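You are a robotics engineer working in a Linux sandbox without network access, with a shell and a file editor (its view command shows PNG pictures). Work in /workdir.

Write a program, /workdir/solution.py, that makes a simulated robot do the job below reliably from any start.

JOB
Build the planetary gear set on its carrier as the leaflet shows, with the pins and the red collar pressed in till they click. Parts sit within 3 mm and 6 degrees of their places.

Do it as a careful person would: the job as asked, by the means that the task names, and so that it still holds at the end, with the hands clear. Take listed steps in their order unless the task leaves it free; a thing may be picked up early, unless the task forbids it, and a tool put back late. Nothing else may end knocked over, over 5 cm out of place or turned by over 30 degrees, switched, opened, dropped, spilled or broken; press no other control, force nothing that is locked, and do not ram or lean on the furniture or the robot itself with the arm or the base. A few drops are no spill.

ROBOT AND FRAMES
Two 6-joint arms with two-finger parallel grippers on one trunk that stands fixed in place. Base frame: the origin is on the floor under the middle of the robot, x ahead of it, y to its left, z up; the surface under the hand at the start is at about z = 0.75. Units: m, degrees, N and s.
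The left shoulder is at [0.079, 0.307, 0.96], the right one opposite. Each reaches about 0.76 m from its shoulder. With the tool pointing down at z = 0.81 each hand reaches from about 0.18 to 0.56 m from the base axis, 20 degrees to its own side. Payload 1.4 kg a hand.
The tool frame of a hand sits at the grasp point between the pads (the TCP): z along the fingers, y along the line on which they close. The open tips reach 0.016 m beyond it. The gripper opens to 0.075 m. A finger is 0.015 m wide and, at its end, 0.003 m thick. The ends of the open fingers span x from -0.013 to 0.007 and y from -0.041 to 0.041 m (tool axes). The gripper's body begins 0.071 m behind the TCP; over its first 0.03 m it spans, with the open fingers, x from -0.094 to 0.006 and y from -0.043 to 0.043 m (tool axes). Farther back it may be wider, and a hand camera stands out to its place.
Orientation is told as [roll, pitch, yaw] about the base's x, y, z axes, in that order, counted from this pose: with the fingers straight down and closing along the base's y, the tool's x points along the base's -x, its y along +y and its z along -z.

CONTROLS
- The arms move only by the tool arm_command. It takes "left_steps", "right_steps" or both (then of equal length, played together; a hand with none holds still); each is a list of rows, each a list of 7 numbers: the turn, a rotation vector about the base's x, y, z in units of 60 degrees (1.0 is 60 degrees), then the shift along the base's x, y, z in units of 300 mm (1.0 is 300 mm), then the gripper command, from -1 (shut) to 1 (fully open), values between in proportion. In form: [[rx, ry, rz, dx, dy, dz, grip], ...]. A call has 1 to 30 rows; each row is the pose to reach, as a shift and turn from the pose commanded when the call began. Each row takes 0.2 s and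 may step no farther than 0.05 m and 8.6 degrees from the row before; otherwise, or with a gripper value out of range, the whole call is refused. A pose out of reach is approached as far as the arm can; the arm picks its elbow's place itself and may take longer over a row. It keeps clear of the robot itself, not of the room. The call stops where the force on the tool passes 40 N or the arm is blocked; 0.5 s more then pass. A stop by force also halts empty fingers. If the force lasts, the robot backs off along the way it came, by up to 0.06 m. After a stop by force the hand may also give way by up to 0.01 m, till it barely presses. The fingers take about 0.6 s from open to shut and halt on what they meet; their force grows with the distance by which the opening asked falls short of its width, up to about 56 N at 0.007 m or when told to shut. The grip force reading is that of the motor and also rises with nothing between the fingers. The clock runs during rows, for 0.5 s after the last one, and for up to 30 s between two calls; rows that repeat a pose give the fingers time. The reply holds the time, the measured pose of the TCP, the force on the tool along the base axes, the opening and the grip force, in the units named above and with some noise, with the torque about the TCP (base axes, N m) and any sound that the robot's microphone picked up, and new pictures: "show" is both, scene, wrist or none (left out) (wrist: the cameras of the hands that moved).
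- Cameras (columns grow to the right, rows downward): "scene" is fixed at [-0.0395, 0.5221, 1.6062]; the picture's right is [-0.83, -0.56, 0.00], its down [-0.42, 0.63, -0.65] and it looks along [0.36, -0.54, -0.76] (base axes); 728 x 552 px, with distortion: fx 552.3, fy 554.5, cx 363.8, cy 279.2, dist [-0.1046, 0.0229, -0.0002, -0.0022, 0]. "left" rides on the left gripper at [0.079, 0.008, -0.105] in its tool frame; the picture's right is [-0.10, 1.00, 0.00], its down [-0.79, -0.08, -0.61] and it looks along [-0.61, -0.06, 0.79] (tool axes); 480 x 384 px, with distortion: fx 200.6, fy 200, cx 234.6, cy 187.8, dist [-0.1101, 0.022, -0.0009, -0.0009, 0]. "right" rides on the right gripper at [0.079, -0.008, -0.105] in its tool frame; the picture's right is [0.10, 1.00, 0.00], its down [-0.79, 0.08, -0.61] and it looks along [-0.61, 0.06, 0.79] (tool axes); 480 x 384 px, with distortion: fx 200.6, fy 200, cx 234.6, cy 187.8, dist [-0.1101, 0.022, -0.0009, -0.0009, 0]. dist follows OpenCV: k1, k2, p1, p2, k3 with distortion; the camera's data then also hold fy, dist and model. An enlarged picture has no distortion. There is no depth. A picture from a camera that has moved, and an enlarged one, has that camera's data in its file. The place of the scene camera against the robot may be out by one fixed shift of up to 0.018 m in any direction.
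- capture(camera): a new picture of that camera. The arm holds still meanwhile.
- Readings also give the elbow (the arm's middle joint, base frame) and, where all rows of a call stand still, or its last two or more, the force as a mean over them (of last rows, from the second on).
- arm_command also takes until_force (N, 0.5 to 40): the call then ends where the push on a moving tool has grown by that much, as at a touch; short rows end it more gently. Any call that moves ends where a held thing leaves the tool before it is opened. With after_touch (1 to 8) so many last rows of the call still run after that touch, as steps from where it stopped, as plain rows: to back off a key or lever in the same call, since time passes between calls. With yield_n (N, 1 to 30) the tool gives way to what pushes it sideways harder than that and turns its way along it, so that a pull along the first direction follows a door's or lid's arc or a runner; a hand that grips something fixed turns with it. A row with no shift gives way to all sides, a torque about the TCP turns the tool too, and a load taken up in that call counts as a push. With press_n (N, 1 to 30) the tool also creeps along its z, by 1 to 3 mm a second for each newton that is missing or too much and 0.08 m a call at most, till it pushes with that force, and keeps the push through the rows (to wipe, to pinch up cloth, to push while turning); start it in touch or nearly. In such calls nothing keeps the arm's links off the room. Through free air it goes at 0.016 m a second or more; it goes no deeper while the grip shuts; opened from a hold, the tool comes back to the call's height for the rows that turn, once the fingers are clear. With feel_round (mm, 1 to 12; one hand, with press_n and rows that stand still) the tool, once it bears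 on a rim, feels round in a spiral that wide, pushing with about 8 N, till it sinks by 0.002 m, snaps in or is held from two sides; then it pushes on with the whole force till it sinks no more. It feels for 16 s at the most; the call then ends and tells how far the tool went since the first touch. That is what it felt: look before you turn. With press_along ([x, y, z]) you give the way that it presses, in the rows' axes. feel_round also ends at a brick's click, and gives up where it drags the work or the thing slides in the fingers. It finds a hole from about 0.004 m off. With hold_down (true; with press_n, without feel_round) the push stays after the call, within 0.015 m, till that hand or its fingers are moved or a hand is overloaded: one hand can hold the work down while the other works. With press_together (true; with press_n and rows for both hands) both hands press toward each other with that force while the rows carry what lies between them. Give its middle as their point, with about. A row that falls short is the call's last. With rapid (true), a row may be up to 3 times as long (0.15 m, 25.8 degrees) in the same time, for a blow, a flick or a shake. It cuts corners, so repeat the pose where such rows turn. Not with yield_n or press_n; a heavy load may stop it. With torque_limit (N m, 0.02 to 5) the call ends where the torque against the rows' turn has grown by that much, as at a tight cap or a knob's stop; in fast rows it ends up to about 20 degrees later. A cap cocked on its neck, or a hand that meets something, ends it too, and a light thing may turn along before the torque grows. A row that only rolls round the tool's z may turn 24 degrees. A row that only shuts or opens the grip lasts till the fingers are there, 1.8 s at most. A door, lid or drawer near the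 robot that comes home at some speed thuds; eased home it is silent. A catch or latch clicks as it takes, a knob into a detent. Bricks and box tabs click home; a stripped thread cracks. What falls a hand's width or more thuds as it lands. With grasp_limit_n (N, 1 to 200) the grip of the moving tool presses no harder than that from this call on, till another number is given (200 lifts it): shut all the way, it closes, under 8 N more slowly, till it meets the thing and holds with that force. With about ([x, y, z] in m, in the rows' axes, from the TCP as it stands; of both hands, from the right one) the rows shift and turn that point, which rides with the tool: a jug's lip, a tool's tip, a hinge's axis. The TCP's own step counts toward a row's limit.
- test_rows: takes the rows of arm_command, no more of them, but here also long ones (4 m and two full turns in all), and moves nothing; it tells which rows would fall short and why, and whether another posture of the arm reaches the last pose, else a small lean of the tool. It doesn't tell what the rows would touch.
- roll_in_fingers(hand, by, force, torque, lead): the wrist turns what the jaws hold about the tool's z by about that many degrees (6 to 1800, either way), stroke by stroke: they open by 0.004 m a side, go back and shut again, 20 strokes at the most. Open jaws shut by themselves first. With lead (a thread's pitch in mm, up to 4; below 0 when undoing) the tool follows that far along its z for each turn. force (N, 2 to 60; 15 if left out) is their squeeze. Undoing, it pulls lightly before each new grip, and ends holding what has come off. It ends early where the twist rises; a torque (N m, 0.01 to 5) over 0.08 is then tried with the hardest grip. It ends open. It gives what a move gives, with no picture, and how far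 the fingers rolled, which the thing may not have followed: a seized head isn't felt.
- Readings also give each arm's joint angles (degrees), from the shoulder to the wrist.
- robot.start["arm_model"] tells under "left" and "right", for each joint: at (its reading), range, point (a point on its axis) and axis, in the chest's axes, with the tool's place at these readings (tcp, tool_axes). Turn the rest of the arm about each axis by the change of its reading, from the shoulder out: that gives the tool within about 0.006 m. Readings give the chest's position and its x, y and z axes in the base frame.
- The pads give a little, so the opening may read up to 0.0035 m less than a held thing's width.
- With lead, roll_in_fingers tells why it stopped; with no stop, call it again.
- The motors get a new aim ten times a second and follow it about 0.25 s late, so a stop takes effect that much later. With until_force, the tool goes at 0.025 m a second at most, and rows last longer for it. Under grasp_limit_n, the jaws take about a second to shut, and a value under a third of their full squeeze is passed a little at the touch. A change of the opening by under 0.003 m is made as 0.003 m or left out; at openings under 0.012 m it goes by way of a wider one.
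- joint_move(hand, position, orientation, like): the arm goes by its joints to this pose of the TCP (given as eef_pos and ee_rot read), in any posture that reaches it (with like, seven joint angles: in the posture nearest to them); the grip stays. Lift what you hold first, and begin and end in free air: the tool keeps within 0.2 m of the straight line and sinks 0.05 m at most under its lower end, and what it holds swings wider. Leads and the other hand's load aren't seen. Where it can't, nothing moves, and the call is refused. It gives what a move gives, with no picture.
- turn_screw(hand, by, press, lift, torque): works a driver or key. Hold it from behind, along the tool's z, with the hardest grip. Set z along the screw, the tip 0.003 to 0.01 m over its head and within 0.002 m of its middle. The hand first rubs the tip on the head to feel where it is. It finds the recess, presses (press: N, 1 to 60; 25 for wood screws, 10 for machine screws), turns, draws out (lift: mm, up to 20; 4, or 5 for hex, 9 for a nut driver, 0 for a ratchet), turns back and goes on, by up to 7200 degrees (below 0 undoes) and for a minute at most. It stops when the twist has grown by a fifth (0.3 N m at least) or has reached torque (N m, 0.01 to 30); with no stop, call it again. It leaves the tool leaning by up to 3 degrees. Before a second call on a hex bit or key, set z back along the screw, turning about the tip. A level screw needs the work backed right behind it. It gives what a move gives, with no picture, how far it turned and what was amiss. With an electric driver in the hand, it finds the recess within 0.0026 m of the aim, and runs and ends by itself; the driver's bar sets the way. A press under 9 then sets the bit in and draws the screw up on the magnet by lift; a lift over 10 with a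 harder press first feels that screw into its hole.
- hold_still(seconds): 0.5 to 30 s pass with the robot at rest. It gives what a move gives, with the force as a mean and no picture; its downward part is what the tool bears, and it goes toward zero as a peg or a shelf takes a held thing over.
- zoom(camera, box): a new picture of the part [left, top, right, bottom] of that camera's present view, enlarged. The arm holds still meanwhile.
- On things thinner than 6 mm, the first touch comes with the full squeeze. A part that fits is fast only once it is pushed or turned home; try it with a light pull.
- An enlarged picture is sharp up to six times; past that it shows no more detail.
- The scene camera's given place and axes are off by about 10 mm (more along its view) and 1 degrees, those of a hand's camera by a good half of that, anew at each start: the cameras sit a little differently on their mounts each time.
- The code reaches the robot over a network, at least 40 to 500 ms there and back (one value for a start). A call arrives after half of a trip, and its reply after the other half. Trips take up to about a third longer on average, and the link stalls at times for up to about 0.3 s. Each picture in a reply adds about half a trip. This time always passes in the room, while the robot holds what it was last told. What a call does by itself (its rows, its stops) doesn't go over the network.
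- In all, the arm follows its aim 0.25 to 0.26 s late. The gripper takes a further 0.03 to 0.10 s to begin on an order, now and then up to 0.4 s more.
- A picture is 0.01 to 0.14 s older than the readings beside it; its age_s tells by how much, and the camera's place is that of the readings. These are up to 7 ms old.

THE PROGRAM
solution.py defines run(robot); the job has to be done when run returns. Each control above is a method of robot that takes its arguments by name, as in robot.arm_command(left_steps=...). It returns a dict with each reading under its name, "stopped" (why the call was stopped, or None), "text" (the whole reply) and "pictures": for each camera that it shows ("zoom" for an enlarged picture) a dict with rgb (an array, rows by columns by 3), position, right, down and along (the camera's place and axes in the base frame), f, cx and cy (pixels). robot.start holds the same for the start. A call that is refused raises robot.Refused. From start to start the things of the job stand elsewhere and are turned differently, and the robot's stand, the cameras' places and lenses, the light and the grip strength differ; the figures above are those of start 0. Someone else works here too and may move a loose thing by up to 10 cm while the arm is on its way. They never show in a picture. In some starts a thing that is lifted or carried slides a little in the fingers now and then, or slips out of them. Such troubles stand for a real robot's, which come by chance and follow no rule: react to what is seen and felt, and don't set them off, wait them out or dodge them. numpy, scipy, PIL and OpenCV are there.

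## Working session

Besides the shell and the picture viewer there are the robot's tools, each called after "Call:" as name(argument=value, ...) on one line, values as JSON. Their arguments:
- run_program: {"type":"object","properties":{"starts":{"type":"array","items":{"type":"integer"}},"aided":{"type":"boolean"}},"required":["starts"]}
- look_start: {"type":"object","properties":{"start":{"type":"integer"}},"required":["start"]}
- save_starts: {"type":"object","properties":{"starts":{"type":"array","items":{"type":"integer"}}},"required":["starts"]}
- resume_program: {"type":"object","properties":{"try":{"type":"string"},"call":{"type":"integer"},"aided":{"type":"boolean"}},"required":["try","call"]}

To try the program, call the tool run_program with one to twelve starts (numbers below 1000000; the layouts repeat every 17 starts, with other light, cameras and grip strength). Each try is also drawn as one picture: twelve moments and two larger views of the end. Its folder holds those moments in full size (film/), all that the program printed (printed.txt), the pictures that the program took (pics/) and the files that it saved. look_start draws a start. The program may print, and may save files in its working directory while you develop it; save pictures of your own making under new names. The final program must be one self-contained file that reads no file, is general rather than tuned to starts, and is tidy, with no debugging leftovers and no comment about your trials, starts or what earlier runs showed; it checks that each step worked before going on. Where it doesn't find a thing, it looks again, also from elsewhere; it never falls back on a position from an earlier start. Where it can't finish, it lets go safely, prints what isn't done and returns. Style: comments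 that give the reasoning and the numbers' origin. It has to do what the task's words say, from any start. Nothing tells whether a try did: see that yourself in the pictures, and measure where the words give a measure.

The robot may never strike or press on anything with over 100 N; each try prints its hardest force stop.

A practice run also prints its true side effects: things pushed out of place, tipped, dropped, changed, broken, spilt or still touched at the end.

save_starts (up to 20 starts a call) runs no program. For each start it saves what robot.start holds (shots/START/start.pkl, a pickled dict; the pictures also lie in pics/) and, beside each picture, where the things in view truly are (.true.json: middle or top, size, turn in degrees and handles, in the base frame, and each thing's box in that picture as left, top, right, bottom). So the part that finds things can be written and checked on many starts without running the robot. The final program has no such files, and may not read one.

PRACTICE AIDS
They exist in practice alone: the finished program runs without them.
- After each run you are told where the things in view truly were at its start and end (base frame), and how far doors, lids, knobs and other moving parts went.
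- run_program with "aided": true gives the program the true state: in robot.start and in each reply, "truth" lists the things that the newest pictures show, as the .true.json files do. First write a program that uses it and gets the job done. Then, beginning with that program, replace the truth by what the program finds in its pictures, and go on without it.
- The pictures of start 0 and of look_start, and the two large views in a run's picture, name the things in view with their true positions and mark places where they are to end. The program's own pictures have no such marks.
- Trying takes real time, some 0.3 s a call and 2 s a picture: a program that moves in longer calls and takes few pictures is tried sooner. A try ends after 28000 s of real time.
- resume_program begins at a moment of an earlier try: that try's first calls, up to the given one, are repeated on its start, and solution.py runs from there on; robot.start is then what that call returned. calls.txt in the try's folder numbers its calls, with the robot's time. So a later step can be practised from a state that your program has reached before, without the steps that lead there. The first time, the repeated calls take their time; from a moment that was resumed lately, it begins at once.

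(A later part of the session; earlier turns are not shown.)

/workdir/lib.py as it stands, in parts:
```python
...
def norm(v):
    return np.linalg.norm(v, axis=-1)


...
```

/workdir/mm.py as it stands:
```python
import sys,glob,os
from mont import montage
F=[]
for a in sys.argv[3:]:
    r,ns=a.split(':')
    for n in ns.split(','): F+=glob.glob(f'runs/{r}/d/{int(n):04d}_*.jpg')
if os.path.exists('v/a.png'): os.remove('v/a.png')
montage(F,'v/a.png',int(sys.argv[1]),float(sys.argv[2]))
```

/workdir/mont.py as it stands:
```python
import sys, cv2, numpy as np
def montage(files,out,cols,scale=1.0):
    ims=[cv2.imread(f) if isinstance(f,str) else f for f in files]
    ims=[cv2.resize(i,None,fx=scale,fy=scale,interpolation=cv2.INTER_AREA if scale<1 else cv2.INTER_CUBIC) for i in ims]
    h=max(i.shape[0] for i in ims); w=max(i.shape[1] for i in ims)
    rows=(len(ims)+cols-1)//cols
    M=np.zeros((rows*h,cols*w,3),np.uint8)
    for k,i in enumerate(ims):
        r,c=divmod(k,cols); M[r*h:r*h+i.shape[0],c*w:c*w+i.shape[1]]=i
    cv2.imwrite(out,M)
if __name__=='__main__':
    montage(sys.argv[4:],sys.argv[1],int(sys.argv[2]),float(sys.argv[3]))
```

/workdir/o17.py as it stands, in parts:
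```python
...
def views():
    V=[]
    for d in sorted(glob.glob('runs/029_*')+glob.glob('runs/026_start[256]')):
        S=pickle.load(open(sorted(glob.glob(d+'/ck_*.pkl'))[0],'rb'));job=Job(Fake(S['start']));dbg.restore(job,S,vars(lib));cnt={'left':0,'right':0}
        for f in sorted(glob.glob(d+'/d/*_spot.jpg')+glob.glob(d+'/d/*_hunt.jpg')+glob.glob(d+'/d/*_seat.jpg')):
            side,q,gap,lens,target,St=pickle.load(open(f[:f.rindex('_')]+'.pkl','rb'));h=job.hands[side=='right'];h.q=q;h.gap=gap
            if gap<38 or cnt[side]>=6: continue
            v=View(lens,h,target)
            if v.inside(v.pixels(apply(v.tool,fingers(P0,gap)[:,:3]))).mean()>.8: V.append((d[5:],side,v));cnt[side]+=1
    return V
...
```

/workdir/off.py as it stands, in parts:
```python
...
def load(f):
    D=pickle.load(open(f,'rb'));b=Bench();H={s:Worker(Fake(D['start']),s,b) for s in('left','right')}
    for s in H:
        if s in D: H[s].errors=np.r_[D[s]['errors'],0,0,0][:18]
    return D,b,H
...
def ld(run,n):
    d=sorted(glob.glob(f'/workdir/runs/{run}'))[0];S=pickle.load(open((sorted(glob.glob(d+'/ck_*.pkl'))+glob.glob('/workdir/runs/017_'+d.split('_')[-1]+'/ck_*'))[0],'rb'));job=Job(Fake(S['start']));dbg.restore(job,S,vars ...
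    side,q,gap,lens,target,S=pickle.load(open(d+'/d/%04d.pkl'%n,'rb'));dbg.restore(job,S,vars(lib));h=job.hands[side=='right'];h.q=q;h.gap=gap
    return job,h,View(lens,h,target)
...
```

View /workdir/v/a.png

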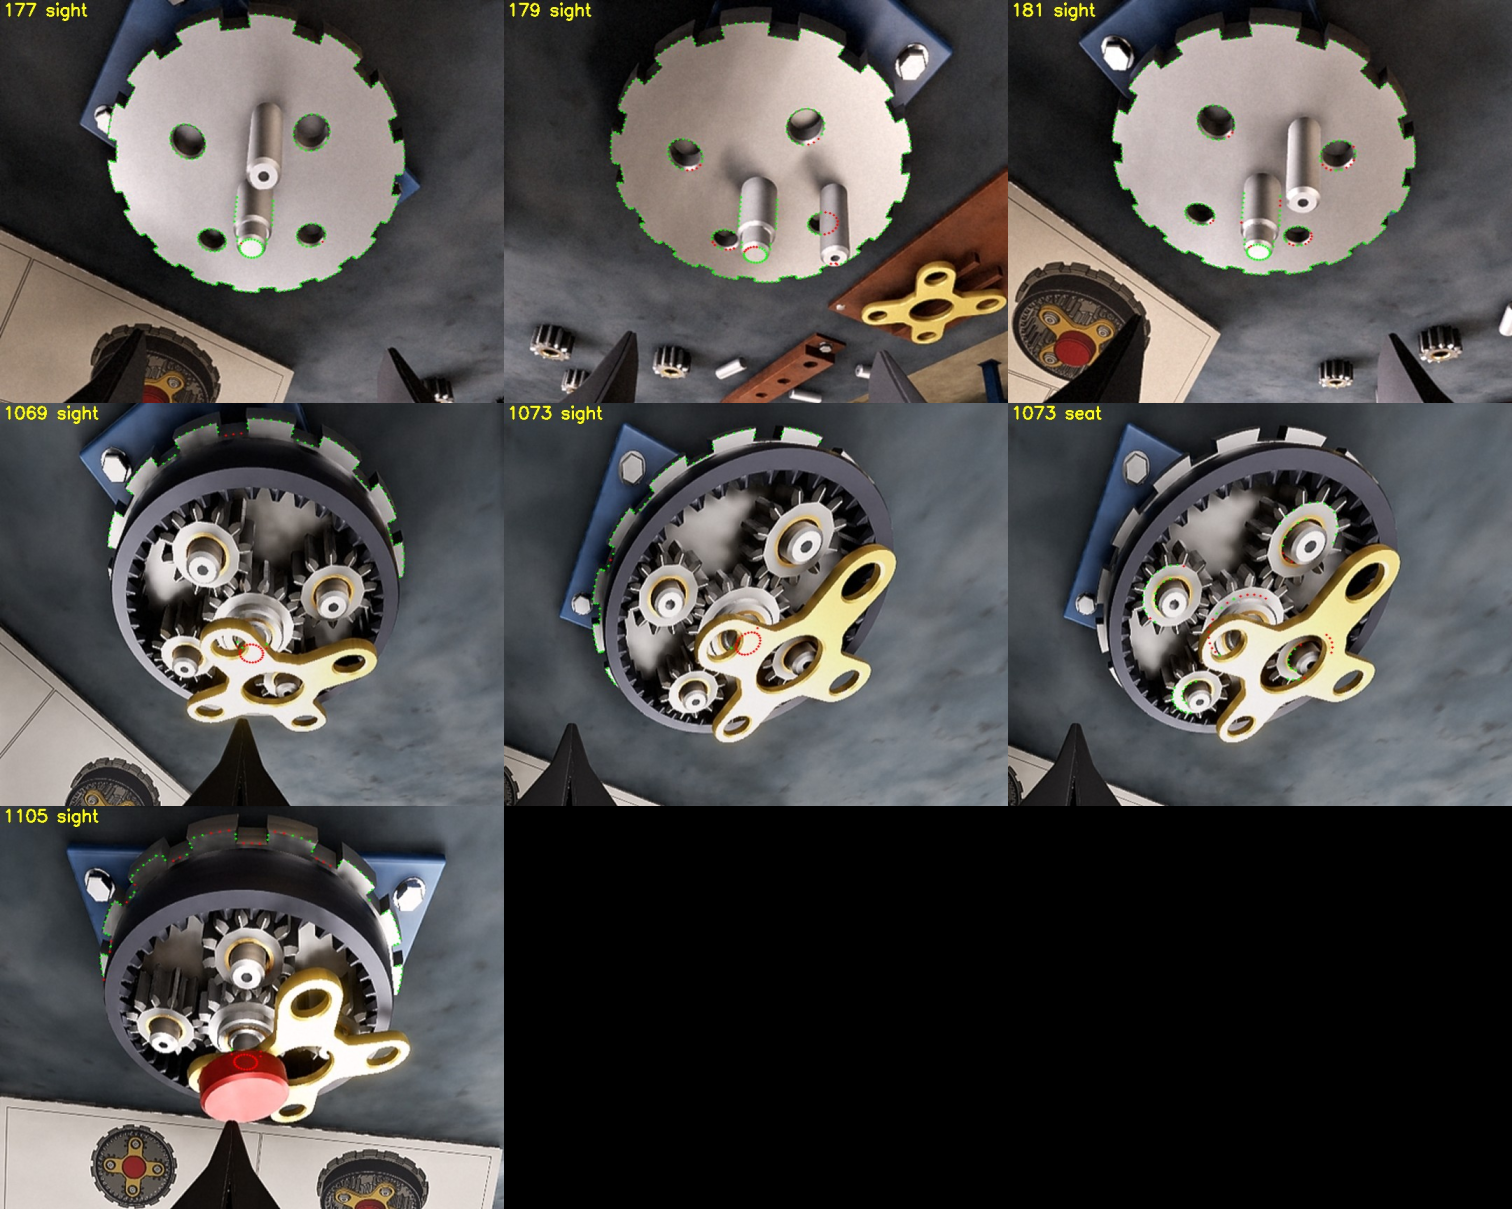

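```bash
cd /workdir && python3 mm.py 3 0.7 040_start86:471,475,481; grep -nE "^ *(47[4-9]|48[0-6])\b" runs/040_start86/calls.txt | cut -c1-200 | head -14; ls runs/040_start86; cat > o48.py <<'E'
from off import *
job,h,v=ld('040_start86',481)
print(np.degrees(h.q), h.chain.base)
print(np.degrees(h.chain.limits) if hasattr(h.chain,'limits') else vars(h.chain).keys())
E
python3 o48.py; cat src/m2_arm.py | sed -n 1,266p
```

```text
474:474 1068.7 s arm_command
475:475 1068.9 s zoom
476:476 1070.5 s arm_command
477:477 1072.0 s arm_command
478:478 1073.5 s arm_command
479:479 1075.0 s arm_command
480:480 1076.5 s arm_command
481:481 1076.7 s zoom
482:482 1078.7 s arm_command
483:483 1080.1 s arm_command
484:484 1081.5 s arm_command
485:485 1083.0 s arm_command
486:486 1084.3 s arm_command
calls.txt
ck_survey.pkl
creep.txt
d
film
film.png
log.txt
maps.pkl
pics
printed.txt
solution.py
start.pkl
[ 24.85  76.87  27.16  96.06  30.71 -51.53] [ 60.  300.1 960.1]
dict_keys(['first_pose', 'base', 'crank', 'upper', 'fore', 'link', 'offset', 'low', 'high'])


# ---------------------------------------------------------------------- arms

OPEN = 75.0                                 # widest opening of the fingers
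# Stiffness of the joints in N mm per radian, from how far they yield under a known push.
STIFFNESS = np.array([75e3, 75e3, 75e3, 9.5e3, 9.5e3, 9.5e3])
# Beyond the motors, and so unseen by the readings: play in the swivel, and sag of shoulder, elbow
# and wrist (rows) as upper arm, forearm and hand (columns) stick out level. Both were measured
# by looking at things of known place from many postures.
PLAY = 0.15 * DEG
SAG = np.array([[0.75, 0.5, 0.25], [0, 0.55, 0.25], [0, 0, 0.6]]) * DEG


def read_pose(reply, side):
    roll, pitch, yaw = np.radians(reply[side + '_ee_rot'])
    return (shift(np.array(reply[side + '_eef_pos']) * 1000) @ spin(2, yaw) @ spin(1, pitch)
            @ spin(0, roll) @ spin(1, np.pi))


def frame(origin, axes):
    """Pose from an origin in metres and three axes, which come rounded."""
    T = shift(np.array(origin) * 1000)
    u, _, v = np.linalg.svd(np.transpose(axes))
    T[:3, :3] = u @ v
    return T


def picture_pose(picture):
    return frame(picture['position'], [picture[k] for k in ('right', 'down', 'along')])


class Chain:
    """Closed-form kinematics: a swivel, three joints that pitch, a side tilt and a roll."""
    AXES = (2, 1, 1, 1, 0, 2)

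    def __init__(self, start, side):
        model = start['arm_model'][side]
        used = [i for i, axis in enumerate(model['axis']) if any(axis)]
        chest = np.array(start['chest position'])
        point = (np.array(model['point'])[used] + chest) * 1000
        axis = np.array(model['axis'])[used]
        self.first_pose = tool = frame(model['tcp'] + chest, model['tool_axes'])
        wrist = point[5] + axis[5] * ((point[4] - point[5]) @ axis[5])
        self.base = np.r_[point[0, :2], point[1, 2]]
        self.crank = norm(point[1] - self.base)
        self.upper, self.fore, self.link = norm(np.diff([*point[1:4], wrist], axis=0))
        self.offset = -apply(inv(tool), wrist)
        q = self.solve(tool)
        sign = np.sign((self.jacobian(q)[3:].T * axis).sum(1))
        travel = np.radians(np.array(model['range']) - np.array(model['at'])[:, None])[used]
        self.low, self.high = np.sort(q[:, None] + sign[:, None] * travel).T

    def frames(self, q):
        steps = (self.base, self.crank * X, self.upper * Z, self.fore * Z, self.link * Z, 0 * Z)
        out = [np.eye(4)]
        for i, (step, axis) in enumerate(zip(steps, self.AXES)):
            out.append(out[-1] @ shift(step) @ spin(axis, q[..., i]))
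        return out[1:] + [out[-1] @ shift(self.offset)]

    def pose(self, q):
        return self.frames(q)[-1]

    def jacobian(self, q):
        *joints, tool = self.frames(q)
        axis = np.array([T[:3, k] for T, k in zip(joints, self.AXES)])
        lever = place_of(tool) - place_of(np.array(joints))
        return np.vstack([np.cross(axis, lever).T, axis.T])

    def solve(self, T):
        """Joint angles, elbow up; out of reach, those of the stretched arm."""
        wrist = place_of(T) - T[..., :3, :3] @ self.offset - self.base
        swivel = np.arctan2(wrist[..., 1], wrist[..., 0])
        M = spin(2, -swivel) @ T
        pitch = np.arctan2(M[..., 0, 2], M[..., 2, 2]) % (2 * np.pi)
        out = norm(wrist[..., :2]) - self.crank - self.link * np.sin(pitch)
        up = wrist[..., 2] - self.link * np.cos(pitch)
        a, b = self.upper, self.fore
        elbow = np.arccos(np.clip((out ** 2 + up ** 2 - a * a - b * b) / (2 * a * b), -1, 1))
        shoulder = np.arctan2(out, up) - np.arctan2(b * np.sin(elbow), a + b * np.cos(elbow))
        return np.stack([swivel, shoulder, elbow, pitch - shoulder - elbow,
                         -np.arcsin(np.clip(M[..., 1, 2], -1, 1)),
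                         np.arctan2(M[..., 1, 0], M[..., 1, 1])], -1)


def joint_errors(q, errors):
    out = np.zeros_like(q) + errors[:6]
    # Counted from a posture in the middle of the work, so that the offsets stay small.
    level = np.sin(np.cumsum(q[..., 1:4], -1)) - [0.4, 0.9, 0.3]
    out[..., 1:4] += level @ SAG.T * (1 + errors[15:])
    return out


class Hand:
    """One arm with its gripper and camera.

    The readings come from the motors and miss the true pose by an offset in each joint and a
    shift of the whole arm; the camera sits a little off its nominal mount. These errors are
    measured on the carrier and the fingertips, and all poses that a Hand takes or gives are
    corrected by them.
    """

    def __init__(self, robot, side):
        self.robot, self.side = robot, side
        self.chain = Chain(robot.start, side)
        self.lens = robot.start['pictures'][side]
        self.nominal_mount = inv(self.chain.first_pose) @ picture_pose(self.lens)
        self.errors = np.zeros(18)          # 6 joints, 3 shift, 6 camera mount, 3 extra sag
        self.opening = OPEN                 # as commanded
        self.q = self.chain.solve(self.chain.first_pose)
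        self.aim = self.q.copy()            # joint angles of the commanded pose
        self.clicked = False                # whether a part has been heard to snap in
        self.take_reading(robot.start)
        self.held, self.in_hand = None, np.eye(4)   # a part, and its pose in tool axes
        self.held_gap, self.taken = 0.0, np.eye(4)  # the opening and that pose as it was taken
        self.lead = np.zeros(6)             # what the command adds to make up for friction and sag

    def take_reading(self, reply):
        q = self.chain.solve(read_pose(reply, self.side))
        q[0] = np.clip(self.q[0], q[0] - PLAY, q[0] + PLAY)
        self.q, self.posture = q, reply[self.side + '_joint angles']
        self.gap = reply[self.side + '_finger_gap'] * 1000
        self.force = np.array(reply[self.side + '_ft_force'])
        self.fell_short = 'out of reach' in reply['text']
        self.stopped = reply['stopped'] or self.fell_short
        self.clicked |= any(sound in str(reply.get('heard')) for sound in ('snap', 'click'))

    def tool(self, q=None, errors=None):
        q = self.q if q is None else q
        errors = self.errors if errors is None else errors
        return shift(errors[6:9]) @ self.chain.pose(q + joint_errors(q, errors))

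    def mount(self, errors=None):
        return moved(self.nominal_mount, (self.errors if errors is None else errors)[9:15])

    def camera(self, q=None, errors=None):
        return self.tool(q, errors) @ self.mount(errors)

    def joints(self, T):
        true = self.chain.solve(shift(-self.errors[6:9]) @ T)
        return true - joint_errors(true - joint_errors(true, self.errors), self.errors)

    def leeway(self, T):
        """Angle left to the nearest joint limit. An arm that is stretched, or whose wrist is
        over its own base, follows badly; both count as limits."""
        q = self.joints(T)
        room = np.minimum(q - self.chain.low, self.chain.high - q).min(-1)
        wrist = norm((place_of(self.chain.frames(q)[4]) - self.chain.base)[..., :2])
        return np.minimum(np.minimum(room, q[..., 2] - 16 * DEG), (wrist - 130) / 200)

    @property
    def load(self):
        return self.held.shape.weight if self.held else 0.0

    def command_for(self, q, push=0.0):
        """Joint angles to command so that the soft arm comes to rest at q, bears its load and
        pushes down with this force (N). Just commanding a lower pose would also shove sideways,
        so each joint is bent by what it yields."""
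        force = (self.load - push) * Z
        lever = self.chain.pose(q)[:3, :3] @ place_of(self.in_hand)
        q = q + self.chain.jacobian(q).T @ np.r_[force, np.cross(lever, force)] / STIFFNESS
        q = self.chain.solve(moved(self.chain.pose(q), self.lead))
        return np.clip(q, self.chain.low + 0.5 * DEG, self.chain.high - 0.5 * DEG)

    def rows(self, aims):
        """These joint angles as the robot takes them: shifts and turns from the present command."""
        origin, grip = self.chain.pose(self.aim), float(min(2 * self.opening / OPEN - 1, 1))
        steps = np.array([change(origin, T) for T in self.chain.pose(np.array(aims))])
        rows = np.c_[steps[:, 3:] / (60 * DEG), steps[:, :3] / 300, np.full(len(steps), grip)]
        return {self.side + '_steps': rows.tolist()}

    def send(self, aims, **options):
        self.take_reading(self.robot.arm_command(**self.rows(aims), **options))
        self.aim = aims[-1]
        if self.stopped:                    # the robot then commands the pose it has got to
            self.aim, self.lead = self.q.copy(), np.zeros(6)
        if self.held and self.gap < self.held_gap - 5:
            part = self.held
            part.pose = self.tool() @ self.in_hand
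            self.held, self.in_hand = None, np.eye(4)
            raise Missing('the %s slipped out of the fingers' % part.shape.name, part)

    def play(self, aims):
        """Commands these joint angles, one to a row, with rows filled in wherever a step would
        pass the robot's limit of 50 mm or 8.6 degrees."""
        todo = [self.aim]
        for aim in aims:
            poses = self.chain.pose(np.linspace(todo[-1], aim, 5))
            step = np.max([norm(change(A, B).reshape(2, 3)) for A, B in zip(poses, poses[1:])], 0)
            count = int(max(4 * step / [44, 7.6 * DEG])) + 1
            todo += list(np.linspace(todo[-1], aim, count + 1)[1:])
        for first in range(1, len(todo), 30):
            self.send(todo[first:first + 30])
            if self.stopped:
                return

    def follow(self, path, pace=1.0):
        """Runs along a path of joint angles, easing in and out so that the soft arm doesn't swing.
        At pace 1 a row averages 22 mm or 4 degrees."""
        path = np.array([self.aim] + [self.command_for(q) for q in path])
        poses = self.chain.pose(path)
        steps = np.array([norm(change(A, B).reshape(2, 3)) for A, B in zip(poses, poses[1:])])
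        length = np.r_[0, np.cumsum((steps / [22, 4 * DEG]).max(1) + 1e-9)]
        count = int(length[-1] / pace) + 2
        eased = (1 - np.cos(np.pi * np.arange(1, count + 1) / count)) / 2 * length[-1]
        aims = np.transpose([np.interp(eased, length, column) for column in path.T])
        self.play([*aims, aims[-1], aims[-1]])  # two more rows let the arm come to rest

    def go(self, goal, pace=0.5):
        """Moves the tool along a straight line."""
        start = self.tool()
        step = change(start, goal)
        count = int(max(norm(step[:3]) / 10, norm(step[3:]) / (5 * DEG))) + 1
        self.follow([self.joints(moved(start, step * (k + 1) / count)) for k in range(count)], pace)

    def correct(self, goal):
        """Adds part of the present miss to the lead; all of it would overshoot, because friction
        lets go in jerks. The robot itself leaves turns under half a degree undone."""
        miss = change(self.tool() @ self.in_hand, goal @ self.in_hand)
        miss[3:] *= norm(miss[3:]) > 0.6 * DEG
        limit = np.r_[[30] * 3, [10 * DEG] * 3]
        self.lead = np.clip(self.lead + 0.65 * miss, -limit, limit)

    def relax(self):
        """After a search or a stop, the robot's command is not known. A move by the joints to where
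        the arm already is sets it anew, and takes the push off."""
        stopped, self.lead = self.stopped, np.zeros(6)
        self.aim = self.command_for(self.q)
        T = self.chain.pose(self.aim) @ spin(1, np.pi)
        angles = np.arctan2(T[2, 1], T[2, 2]), -np.arcsin(T[2, 0]), np.arctan2(T[1, 0], T[0, 0])
        with suppress(self.robot.Refused):
            self.take_reading(self.robot.joint_move(
                hand=self.side, position=(place_of(T) / 1000).tolist(),
                orientation=np.degrees(angles).tolist(), like=self.posture))
        self.stopped = stopped

    def push(self, goal, force):
        """Pushes down with this force for a moment. The robot takes an arm that ends a call far
        behind its command for blocked, so the push eases off within the same call."""
        forces = [*np.linspace(3, force, 5)[1:], force - 0.2, force / 2, 3, 3]
        self.play([self.command_for(self.joints(goal), force) for force in forces])
        if self.stopped:
            self.relax()

    def feel_in(self, force):
        """Has the robot feel round on a rim, and then push down till nothing sinks any more."""
        self.send([self.aim] * 3, press_n=force, feel_round=4, press_along=[0, 0, -1])
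        dbg.log('FEEL', [v for k, v in dbg.P.last.items() if 'first touch' in k])  #D
        self.relax()

    def grip(self, opening):
        self.opening = opening
        self.play([self.aim] * 2)

    def look(self, point, radius):
        """An enlarged picture that takes in this radius round a point."""
        lens = self.lens
        seen = apply(inv(self.camera()), np.asarray(point, float))
        # Past six times, a box 64 pixels high, enlarging shows no more.
        half = np.array([1.25, 1]) * np.clip(lens['f'] * radius / max(seen[2], 1), 32, 190)
        size = np.array(lens['rgb'].shape[1::-1])
        middle = np.clip(project(lens, seen), half, size - half)
        box = [int(round(v)) for v in (*(middle - half), *(middle + half))]
        picture = self.robot.zoom(camera=self.side, box=box)['pictures']['zoom']
        dbg.creep(self, picture_pose(picture))  #D
        return View(picture, self, point)
```

View /workdir/v/a.png

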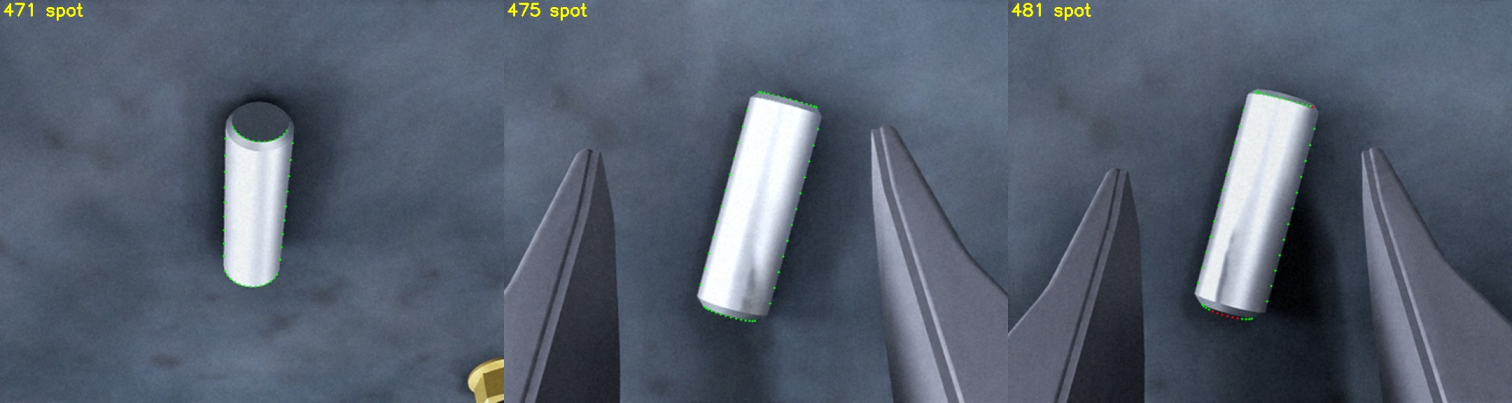

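```bash
cd /workdir && cat >> o48.py <<'E'
print(np.degrees(h.chain.low),np.degrees(h.chain.high))
import pickle
E
python3 o48.py | tail -1; grep -c "force on the tool" runs/03[0-9]_*/log.txt runs/040*/log.txt | grep -v ":0"; ls runs | grep -cE "^03|^040"; cat runs/040_start86/printed.txt; awk '$1>=473 && $1<=488' runs/040_start86/creep.txt | cut -c1-120; grep -E "TEXT" runs/040_start86/log.txt | awk '$1>470 && $1<490'; grep -hE "PICK" runs/03[789]*/log.txt | awk '{print $(NF-2)}' | sort -n | awk '{printf "%d\n",($1<0?$1-2.5:$1+2.5)/5}' | uniq -c | awk '{printf "%s:%s ",$2*5,$1}'
```

```text
[-173.    -88.03  -11.73  -74.25  -88.   -118.  ] [148.   117.97 161.27 101.75  88.   118.  ]
runs/032_start12/log.txt:1
runs/040_start86/log.txt:2
67
CRASH
Not in place: pin (1), bearing (1), centre gear (1), pinion (4), ring gear (1), star plate (1), collar (1)
475 left -0.118 -0.992 -0.048 495.500 -0.817 0.124 -0.564 373.400 0.565 -0.027 -0.825 806.100 -0.976 0.198 0.094 484.500
481 left -0.121 -0.991 -0.052 496.100 -0.799 0.128 -0.588 377.000 0.589 -0.030 -0.807 781.100 -0.975 0.203 0.093 485.100
-35:7 -10:2 0:3 5:11 10:8 15:13 20:109 25:117 30:45 35:27 40:73 45:38 50:36 55:9 60:3 
```

```bash
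cd /workdir && cat src/m6_worker.py; cat st.py | head -40
```

```text
# ------------------------------------------------------ moving over the bench

ASLANT = unit(Z + 0.62 * heading(np.arange(12) * np.pi / 6))    # sides that show heights


def grid(*axes):
    """All combinations of the values, as one flat array for each axis."""
    return [values.ravel() for values in np.meshgrid(*axes, indexing='ij')]


class Worker(Hand):
    """A hand that knows the bench and what it is holding."""

    def __init__(self, robot, side, bench):
        super().__init__(robot, side)
        self.bench = bench
        self.outward = np.sign(self.chain.base[1])

    def bearing(self, point):
        return np.arctan2(*(point - self.chain.base)[1::-1])

    def hull(self, opening=None):
        points = hand_hull(self.gap if opening is None else opening, self.mount())
        if self.held:
            points = np.vstack([points, *Part(self.held.shape, self.in_hand).rims()])
        return points

    def raised(self, q, height):
        """Joint angles with the tool lifted to this height, as nearly as the arm can."""
        T = self.tool(q)
        T[..., 2, 3] = np.maximum(T[..., 2, 3], height)
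        low = self.chain.low + 2 * DEG
        low[2] = 16 * DEG
        return np.clip(self.joints(T), low, self.chain.high - 2 * DEG)

    def route(self, end):
        """A path to these joint angles that stays 10 mm over everything in the way but goes no
        higher than need be, so that a part that is lost hasn't far to fall."""
        above, hull = self.bench.relief([self.held], margin=10), self.hull()
        line = np.linspace(self.q, end, int(abs(end - self.q).max() / (2 * DEG)) + 2)
        lowest = self.tool(line[[0, -1]])[:, 2, 3].min()
        heights = np.maximum(self.tool(line)[:, 2, 3], lowest)
        for _ in range(5):
            points = apply(self.tool(self.raised(line, heights)), hull)
            over_plate = np.where(off_plate(points) < 30, points[..., 2] - PLATE[2] - 20, 10)
            lack = (10 - np.minimum(above(points), over_plate).min(1)).clip(0)
            # The arm cuts corners, so it rises early and comes down late; and only once.
            heights = np.maximum(heights, ndimage.maximum_filter1d((heights + lack) * (lack > 0), 7))
            heights = np.minimum(*(np.maximum.accumulate(heights[::k])[::k] for k in (1, -1)))
        return [*self.raised(line, heights.clip(max=lowest + 300)), end]

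    def travel(self, goal):
        end = self.joints(goal)
        self.lead = np.zeros(6)
        self.follow(self.route(end))
        dbg.log('   travel', self.side, dbg.d6(goal, self.tool()), self.force)  #D
        if self.fell_short:
            raise Trouble('the %s arm is in its own way' % self.side)
        # Friction alone leaves the arm up to 12 mm off its goal, or reads as several newtons.
        astray = norm(change(goal, self.tool())[:3]) > 12
        if self.stopped or (astray and norm(self.force + self.load * Z) > 8):
            near = norm((self.bench.spots - place_of(self.tool()))[..., :2]) < 130
            self.bench.clutter[near & (self.bench.clutter >= LOW)] += 40    # taller than thought
            raise Trouble('the %s hand met something on its way' % self.side)
        if astray or abs(self.q - end).max() > 2 * DEG:
            self.aim = self.command_for(self.q)     # the robot's command was not the one meant
            self.follow([end])

    def reaches(self, goal):
        """Asks the robot whether, with the fingers as they are, it gets there clear of itself. The
        command may have to lead the tool by some millimetres, which is allowed for."""
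        q = self.joints(shift([-3, 0, -5]) @ goal)
        path = [*np.linspace(self.raised(self.q, 950), self.raised(q, 950), 6), q]
        return 'would meet' not in self.robot.test_rows(**self.rows(path))['text']

    def park(self):
        goal = tool_pose([270, 430 * self.outward, 970], 30 * DEG * self.outward, 15 * DEG)
        if norm(place_of(goal) - place_of(self.tool())) > 40:
            self.travel(goal)

    def viewpoints(self, point, distance, sides=(Z,)):
        """Free poses from which the camera sees a point ahead of the fingers; first those that
        are near, and that look from one of these sides."""
        yaw, lean, side, stretch = grid(np.arange(-120, 121, 20) * DEG, np.arange(-10, 56, 8) * DEG,
                                        [-0.4, 0, 0.4], [1, 1.25, 1.6, 2])
        T = tool_pose(np.zeros(3), yaw + self.bearing(point), lean)
        # 0.45 up in the picture is midway between its upper border and the fingertips.
        ray = unit(np.c_[side, np.full_like(side, -0.45), np.ones_like(side)])
        seen = apply(self.mount(), ray * (distance * stretch)[:, None])
        T[:, :3, 3] = point - np.einsum('nij,nj->ni', T[:, :3, :3], seen)
        eye = place_of(T @ self.mount())
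        usable = (self.leeway(T) > 4 * DEG) & ~behind_plate(point - 15 * X, eye - 40 * X)
        T, eye, stretch, side = T[usable], eye[usable], stretch[usable], side[usable]
        above = self.bench.relief([self.held], margin=16)
        sight = point + np.linspace(0.25, 1, 8)[:, None] * (eye - point)[:, None]
        points = apply(T, self.hull())
        free = (above(points).min(1) > 20) & (off_plate(points).min(1) > 35)
        askew = np.arccos((unit(eye - point) @ np.transpose(sides)).max(1).clip(max=1))
        cost = (askew / (22 * DEG)) ** 2 + 5 * np.log(stretch)
        cost += abs(side) + norm(self.joints(T) - self.q) / 2 + 10 * (above(sight).min(1) < -10)
        return T[free][np.argsort(cost[free])]

    def face(self, point, distance, choice=0, sides=(Z,)):
        """Goes to where a point is seen well, if there is such a place. A higher choice looks
        from another side."""
        poses = self.viewpoints(point, distance, sides)[:60]
        if len(poses):
            self.travel(spread_out(poses, self.joints(poses), choice + 1)[-1])
        return len(poses) > 0

    def inspect(self, point, radius, distance, choice=0, sides=(Z,)):
        return self.look(point, radius) if self.face(point, distance, choice, sides) else None


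def spread_out(things, places, count):
    """The first thing, and then each time the one farthest from those already chosen."""
    chosen = [0]
    while len(chosen) < count:
        chosen.append(norm(places[:, None] - places[chosen]).min(1).argmax())
    return things[chosen]
import sys,glob,re
# per insertion summary
for f in sorted(glob.glob('runs/%s*/log.txt'%sys.argv[1])):
    out=[];cur=None
    for l in open(f):
        w=l.split()
        if len(w)<2: continue
        if w[1]=='CARRY': carry=re.findall(r'-?\d+\.\d+',l)
        if w[1]=='INSERT':
            cur=[w[0],w[2][:4],'y%.0f l%.0f'%(float(carry[4]),float(carry[5]))];out.append(cur)
        elif cur is not None:
            if w[1]=='push' and 'True' in l: cur.append('SNAP%s'%w[2])
            elif w[1]=='FEEL': cur.append('feel')
            elif w[1]=='miss':
                m=re.findall(r'-?\d+\.\d+',l);cur.append('(%s %s %s|%s)'%(m[0],m[1],m[2],l.split()[-1]))
            elif w[1]=='TROUBLE': cur.append('!'+' '.join(w[3:7]));cur=None
            elif w[1] in('PICK','options'): cur=None
    print(f.split('/')[1])
    for c in out:
        if len(sys.argv)<3 or re.search(sys.argv[2],c[1]): print('  ',' '.join(c))
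```

```bash
cd /workdir && cat > o49.py <<'E'
import glob,re,numpy as np
R=[]
for f in sorted(glob.glob('runs/03[3-9]*/log.txt')+glob.glob('runs/040*/log.txt')):
    last=''
    for l in open(f):
        w=l.split()
        if len(w)>1 and w[1] in('PICK','INSERT','CARRY'): last=' '.join(w[1:4])
        if len(w)>1 and w[1]=='sink':
            v=list(map(float,re.findall(r'-?\d+\.\d+',l[l.index('['):])))
            R.append((np.hypot(v[0],v[1]),np.linalg.norm(v[3:6]),f.split('/')[1],last,l.strip()[:110]))
print(len(R),np.percentile([r[0] for r in R],[50,90,99,99.9]),np.percentile([r[1] for r in R],[50,90,99,99.9]))
for r in sorted(R,key=lambda r:-r[0])[:14]: print(*r[2:])
E
python3 o49.py; for f in runs/0[2-4]*/log.txt; do grep -A60 "slipped out" $f | grep -m3 -E "FOUND" | sed "s|^|$(echo $f|cut -d/ -f2) |" ; done | grep -vE "^040" | grep -vE "FOUND pin " | cut -c1-150
```

```text
18206 [ 0.86023253  2.0880613   4.20594817 41.67683615] [0.37416574 0.64031242 1.3        3.80774042]
034_start3  54    sink 30 [-52.8 -27.9 -34.8 -0.4 0.1 -0.5] [1.8 0.9 0.1] 0.00
034_start3  55    sink 20 [-56.0 -16.6 -24.9 -1.0 0.5 -0.4] [-1.3 -0.4 0.6] 0.00
034_start3  53    sink 40 [-49.1 -25.7 -45.6 0.5 -0.2 1.2] [-3.3 -1.4 1.5] 0.00
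034_start3  59    sink 8 [-52.2 -12.7 -14.0 -0.1 -0.3 -0.1] [-2.5 -0.5 3.8] 0.00
034_start3  60    sink 6 [-52.2 -12.6 -12.1 -0.0 -0.4 -0.0] [-4.0 -1.7 5.1] 0.00
034_start3  58    sink 10 [-52.0 -13.2 -15.9 -0.0 -0.8 -0.3] [-3.8 -0.9 3.6] 0.00
034_start3  62    sink 2 [-52.0 -12.9 -8.3 -0.1 -0.3 -0.1] [-5.8 -1.9 5.6] 0.00
034_start3  61    sink 4 [-52.0 -12.8 -10.2 -0.2 -0.1 -0.1] [-5.2 -1.5 4.3] 0.00
034_start3  57    sink 12 [-51.9 -13.1 -17.9 -0.1 -0.5 -0.2] [-2.4 -1.1 4.0] 0.00
034_start3  63    sink 0 [-51.9 -12.8 -6.4 -0.2 -0.1 -0.1] [-6.5 -1.4 8.6] 0.00
034_start3  64    sink -2 [-51.8 -13.0 -4.5 -0.3 -0.0 -0.1] [-7.1 -2.5 9.6] 0.00
034_start3  65    sink -4 [-51.8 -13.0 -2.5 -0.3 -0.0 -0.1] [-8.4 -3.0 10.6] 0.00
034_start3  66    sink -6 [-51.8 -12.9 -0.6 -0.4 0.3 -0.1] [-9.0 -1.8 10.2] 0.00
034_start3  56    sink 14 [-52.0 -11.9 -19.2 0.2 -0.3 -0.0] [2.2 0.4 3.5] 0.00
029_start23 1009 FOUND ring gear [463.2 -116.7 760.0] ring gear [467.0 -113.0 760.0] yaw -76.0 tilt 0
029_start33  623 FOUND bearing [322.7 -167.3 759.6] needle thrust bearing [323.0 -169.0 758.0] yaw -98.0 tilt 23
030_start12 1234 FOUND star plate [343.4 46.2 763.9] star plate [337.0 44.0 764.0] yaw -51.0 tilt 13
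030_start13 1299 FOUND star plate [348.7 56.1 760.0] star plate [343.0 59.0 760.0] yaw -44.0 tilt 11
030_start19  869 FOUND pinion [360.3 67.8 759.8] planet pinion [354.0 66.0 760.0] yaw -164.0 tilt 180
030_start19 1204 FOUND pinion [503.9 23.4 760.5] planet pinion [498.0 22.0 760.0] yaw -74.0 tilt 0
032_start0  639 FOUND centre gear [253.7 -232.0 761.2] centre gear [261.0 -233.0 761.0] yaw 165.0 tilt 0
032_start0  662 FOUND centre gear [248.2 -231.1 761.4] centre gear [258.0 -232.0 761.0] yaw 165.0 tilt 0
032_start0  786 FOUND pinion [415.1 84.2 760.3] planet pinion [426.0 80.0 760.0] yaw 83.0 tilt 0
032_start20 2125 FOUND pinion [701.6 32.9 760.4] planet pinion [698.0 41.0 760.0] yaw -97.0 tilt 180
036_start0  585 FOUND centre gear [267.6 -219.1 761.5] centre gear [277.0 -220.0 761.0] yaw -168.0 tilt 0
036_start9  790 FOUND pinion [333.7 295.1 760.1] planet pinion [334.0 296.0 760.0] yaw 75.0 tilt 180
037_start11  704 FOUND pinion [347.2 310.3 760.3] planet pinion [358.0 306.0 760.0] yaw 146.0 tilt 0
039_start54  946 FOUND ring gear [632.6 -227.8 759.7] ring gear [628.0 -217.0 760.0] yaw -20.0 tilt 0
039_start63  796 FOUND pinion [303.3 213.0 760.2] planet pinion [295.0 212.0 760.0] yaw 137.0 tilt 0
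```

```bash
cd /workdir && sed -i "s/glob.glob('runs\/03\[3-9\]\*\/log.txt')/glob.glob('runs\/03[5-9]*\/log.txt')/" o49.py && python3 o49.py | head -9; for r in 89 87 98; do echo == $r; grep -E "TROUBLE|FOUND|DROP" runs/040_start$r/log.txt | awk '/DROP (pinion|centre|ring)/{f=1} f' | cut -c1-150 | head -16; ls runs/040_start$r/d | grep -E "hunt|top" | tr '\n' ' ' | sed 's/_hunt.jpg//g' | cut -c1-400; done
```

```text
18104 [0.85440037 2.05912603 3.9        6.92477969] [0.37416574 0.64031242 1.25299641 2.03163936]
040_start86 PICK left pin 484    sink 0 [35.9 11.6 3.0 3.4 -11.6 0.7] [4.2 2.4 -1.7] 34.70
040_start86 PICK left pin 483    sink 6 [34.9 10.4 -1.3 3.0 -10.9 1.1] [4.5 2.6 0.7] 34.70
040_start86 PICK left pin 482    sink 9 [20.0 7.1 -6.5 3.0 -6.2 1.2] [-5.2 -3.6 5.0] 34.70
039_start54 CARRY 11.56 [560.0 357    sink 2 [-15.8 -2.7 4.4 -1.0 2.9 -0.1] [1.7 0.2 -0.7] 10.40
039_start54 CARRY 11.56 [560.0 352    sink 26 [15.0 1.5 -6.6 1.1 -6.5 0.1] [1.9 1.0 -0.8] 10.40
038_start38 INSERT bearing [0.0 515    sink 44 [-11.2 -4.8 -6.8 -0.6 0.2 -0.1] [-0.5 -0.5 -0.6] 31.10
039_start54 CARRY 11.56 [560.0 361    sink -6 [-10.8 -1.6 6.4 -1.0 1.8 0.1] [-1.1 -0.6 -0.3] 10.40
039_start54 CARRY 11.56 [560.0 358    sink 0 [9.5 1.5 -0.0 0.3 -4.7 0.1] [-0.7 0.1 -0.6] 10.40
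== 89
 643 DROP pinion 3.02
 646 TROUBLE the pinion slipped out of the fingers
 731 TROUBLE a pinion cannot be found
 754 DROP pinion 3.03
 757 TROUBLE the pinion slipped out of the fingers
 765 FOUND on carrier pinion [476.2 70.2 808.7] 19.28 False planet pinion [474.0 73.0 815.0] yaw -29.0 tilt 22
 789 DROP pinion 5.93
 792 TROUBLE the pinion slipped out of the fingers
 807 FOUND pinion [385.7 178.1 760.3] planet pinion [387.0 179.0 762.0] yaw -97.0 tilt 8
 830 DROP pinion 17.81
 833 TROUBLE the pinion slipped out of the fingers
 916 TROUBLE a pinion cannot be found
1088 TROUBLE a pinion cannot be found
1154 TROUBLE a pinion cannot be found
1223 TROUBLE a pinion cannot be found
0660 0663 0665 0667 0669 0671 0674 0765_top.jpg 0807 0848 0851 0854 0856 0858 0862 0864 
== 87
 820 DROP centre 26.33
 823 TROUBLE the centre gear slipped out of the fingers
 907 TROUBLE a centre gear cannot be found
 972 TROUBLE a centre gear cannot be found
1039 TROUBLE a centre gear cannot be found
1105 TROUBLE a centre gear cannot be found
0184 0187 0189 0192 0195 0197 0199 0582 0585 0587 0589 0591 0593 0597 0662_top.jpg 0837 0841 0843 0847 0849 0852 0854 
== 98
 860 DROP ring 12.37
 863 TROUBLE the ring gear slipped out of the fingers
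 950 TROUBLE a ring gear cannot be found
1016 TROUBLE a ring gear cannot be found
1080 TROUBLE a ring gear cannot be found
1147 TROUBLE a ring gear cannot be found
0783 0878 0882 0884 0886 0888 0891 0893 
```

```bash
cd /workdir && ls runs/040_start98/d | awk -F_ '$1>=863 && $1<=878' | grep jpg | tr '\n' ' '; grep -E "^ *(35[0-9]|36[0-2]) " runs/039_start54/log.txt | cut -c1-120; python3 mm.py 4 0.52 040_start89:660,663,665,667,848,851 040_start87:837,841,843,847 040_start98:878,882
```

```text
0866_sight.jpg 0868_sight.jpg 0870_sight.jpg 0872_sight.jpg 0874_sight.jpg 0876_sight.jpg 0878_hunt.jpg  350    travel left [-1.1 -2.1 0.8 0.5 -0.5 -0.4] [-1.6 -0.9 0.0]
 351 held 1 0.89 [0.4 0.5 -0.7 0.7 -1.1 4.1] 10.40 pinion pin [550.0 223.0 799.0] yaw 79.0 tilt 1
 352    sink 26 [15.0 1.5 -6.6 1.1 -6.5 0.1] [1.9 1.0 -0.8] 10.40
 353    sink 20 [3.5 -0.3 -3.1 0.4 -2.4 -0.0] [-0.7 0.2 -0.1] 10.40
 354    sink 14 [4.1 -0.2 -4.1 0.4 -2.8 -0.2] [-1.0 -0.2 0.6] 10.40
 355    sink 8 [3.5 0.2 -8.2 0.6 -3.2 -0.1] [0.2 -0.7 0.1] 10.40
 356    sink 4 [8.9 1.0 -4.2 0.8 -4.8 -0.1] [-1.0 0.1 0.2] 10.40
 357    sink 2 [-15.8 -2.7 4.4 -1.0 2.9 -0.1] [1.7 0.2 -0.7] 10.40
 358    sink 0 [9.5 1.5 -0.0 0.3 -4.7 0.1] [-0.7 0.1 -0.6] 10.40
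 359    sink -2 [-5.7 -0.7 1.2 -0.6 -0.0 0.1] [1.4 0.0 -0.3] 10.40
 360    sink -4 [6.4 1.4 2.7 0.0 -3.4 0.2] [0.9 0.0 1.6] 10.40
 361    sink -6 [-10.8 -1.6 6.4 -1.0 1.8 0.1] [-1.1 -0.6 -0.3] 10.40
 362    sink -8 [2.7 0.3 6.0 -0.5 -2.1 0.3] [-4.2 0.0 3.5] 10.40
 362 touched -1.97
```

View /workdir/v/a.png

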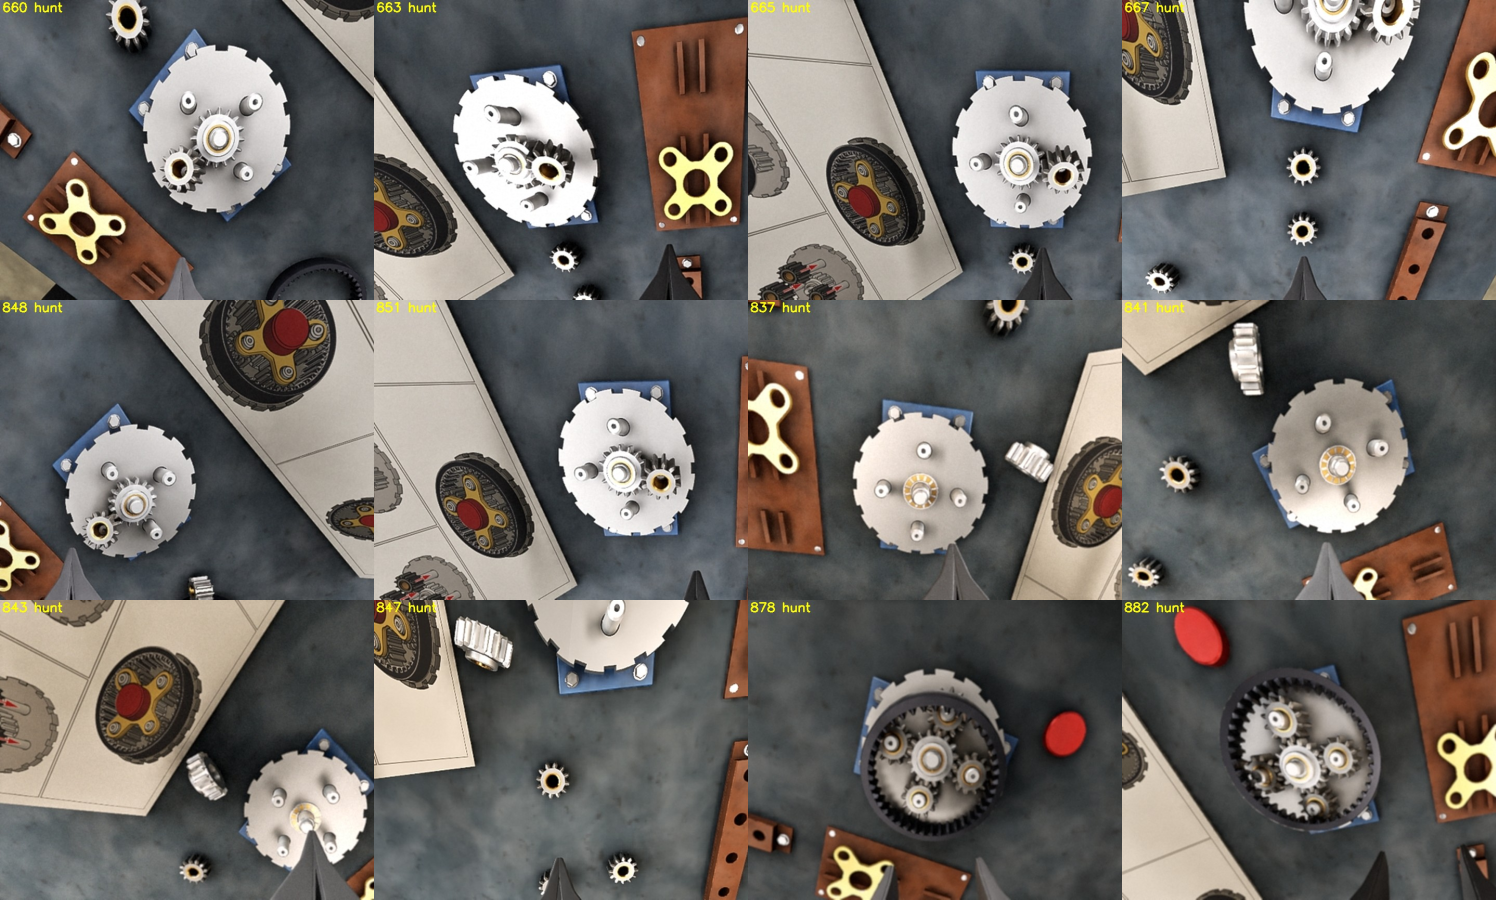

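```bash
cd /workdir && cat > o50.py <<'E'
from off import *
import os
job,h,v=ld('039_start54',351);print(np.degrees(h.q),h.side)
# wrist pitch and elbow at each sink series against the largest miss
R=[]
for d in sorted(glob.glob('runs/03[7-9]*')+glob.glob('runs/040*')):
    L=open(d+'/log.txt').read().split('\n');q=None
    S={}
    for l in L:
        w=l.split()
        if len(w)>1 and w[1]=='sink':
            x=list(map(float,re.findall(r'-?\d+\.\d+',l[l.index('['):])));S[int(w[0])]=np.linalg.norm(x[3:6])
    for f in glob.glob(d+'/d/*_spot.jpg')+glob.glob(d+'/d/*_carry.jpg')+glob.glob(d+'/d/*_sight.jpg'):
        n=int(os.path.basename(f)[:4]);m=[S[k] for k in range(n+1,n+4) if k in S]
        if n+1 in S:
            q=np.degrees(pickle.load(open(d+'/d/%04d.pkl'%n,'rb'))[1])
            R.append((max(m),*q))
R=np.array(R);np.save('sinkq.npy',R)
print(R[np.argsort(-R[:,0])[:10]])
print(R[np.argsort(-R[:,4])[:14]])
print(R[np.argsort(R[:,3])[:8]])
E
timeout 560 python3 o50.py
```

```text
[  8.87  73.05  32.75  86.52  45.22 -76.5 ] left
[[ 12.11  24.85  76.87  27.16  96.06  30.71 -51.53]
 [  6.59   8.87  73.05  32.75  86.52  45.22 -76.5 ]
 [  2.46  31.78  34.03  82.76  45.46   7.71  21.31]
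 [  1.87  31.78  33.49  83.01  46.21   7.24  20.56]
 [  1.81  31.78  33.93  81.38  48.69   7.5   21.32]
 [  1.68 -40.59  43.24  60.81  47.41  -0.01   5.5 ]
 [  1.66 -34.82  47.58  50.42  68.39  15.27  57.73]
 [  1.66 -17.12  66.68  47.82  14.98  21.38  17.08]
 [  1.61 -25.8   60.23  35.41  46.51  10.46  16.11]
 [  1.53 -20.39  23.66 102.62  34.84 -20.37 -45.52]]
[[  0.59  22.24  73.33  38.15  98.4   29.38 -38.52]
 [  0.44  20.94  66.2   43.59  96.55  27.33 -40.34]
 [  0.24  33.37  66.46  18.68  96.31   0.58  28.32]
 [ 12.11  24.85  76.87  27.16  96.06  30.71 -51.53]
 [  0.7   33.24  66.91  18.38  96.02   0.54  28.19]
 [  0.79  24.19  71.21  31.75  95.52  29.59 -53.13]
 [  0.58 -35.81  64.72  18.83  95.04  26.9   89.85]
 [  0.54  37.74  70.16  23.08  93.76 -39.52 -98.78]
 [  0.79  33.74  61.66  26.13  91.91   0.29  30.49]
 [  0.28  40.83  62.71  23.49  91.34  23.    77.85]
 [  0.51  59.64  64.44  29.24  91.19 -26.83 -95.25]
 [  0.24  37.66  72.77  23.99  90.61 -39.47 -99.01]
 [  0.54 -35.72  63.04  24.06  90.25  27.34  90.23]
 [  0.41  -7.16  63.46  49.95  90.21 -23.55  45.68]]
[[  1.1   40.71  74.77   1.9   77.76   4.36  10.67]
 [  0.51 -31.17  79.45   6.68  56.29 -26.57 -27.45]
 [  1.09  40.12  72.52   7.95  73.4   -0.35   2.13]
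 [  0.73 -30.95  75.34  12.97  53.53 -26.2  -27.33]
 [  0.24  34.94  72.2   14.84  53.84   4.08   8.67]
 [  0.33   4.11  82.08  17.02  29.63  15.11  13.78]
 [  0.98  35.04  71.73  17.77  51.69   4.17   8.76]
 [  0.33 -30.77  71.17  18.32  51.07 -23.6  -23.44]]
```

```bash
cd /workdir && for s in 89:647:659 98:864:877 86:715:800; do IFS=: read r a b <<<"$s"; ls runs/040_start$r/d | awk -F_ -v a=$a -v b=$b '$1>=a && $1<=b' | grep sight | cut -c1-4 | tr '\n' ' '; echo; done; grep -E "  top|SEATED" runs/040_start89/log.txt | awk '$1>646 && $1<660' | cut -c1-110 | grep -v None; grep -E "  top|SEATED" runs/040_start98/log.txt | awk '$1>863 && $1<878' | cut -c1-130| grep -v "None None";  python3 mm.py 3 0.6 040_start89:654,656,658 040_start98:872,874,876
```

```text
0648 0650 0652 0654 0656 0658 
0866 0868 0870 0872 0874 0876 

 648 SEATED 0.81 [] pinion pin [545.0 70.0 792.0] yaw -177.0 tilt 0
 650 SEATED 0.82 [] pinion pin [545.0 70.0 792.0] yaw -177.0 tilt 0
 652 SEATED 0.72 [] pinion pin [545.0 70.0 792.0] yaw -177.0 tilt 0
 654    top 0.55 0.36 0.55 False [486.2 69.6 794.6] 28.22
 656    top 0.44 0.39 0.51 False [501.3 72.7 799.9] 21.82
 866 SEATED 0.82 [] planet carrier [460.0 20.0 786.0] yaw -90.0 tilt 0
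 868 SEATED 0.82 [] centre gear [460.0 21.0 797.0] yaw -86.0 tilt 0
 870 SEATED 0.72 [] centre gear [460.0 21.0 797.0] yaw -86.0 tilt 0
 872    top 0.24 0.26 0.26 False [462.6 9.6 799.4] 4.49
 872    top 0.20 0.25 0.26 False [477.2 5.5 793.4] 5.74
 876    top 0.26 0.27 0.28 False [460.9 3.9 795.3] 10.97
```

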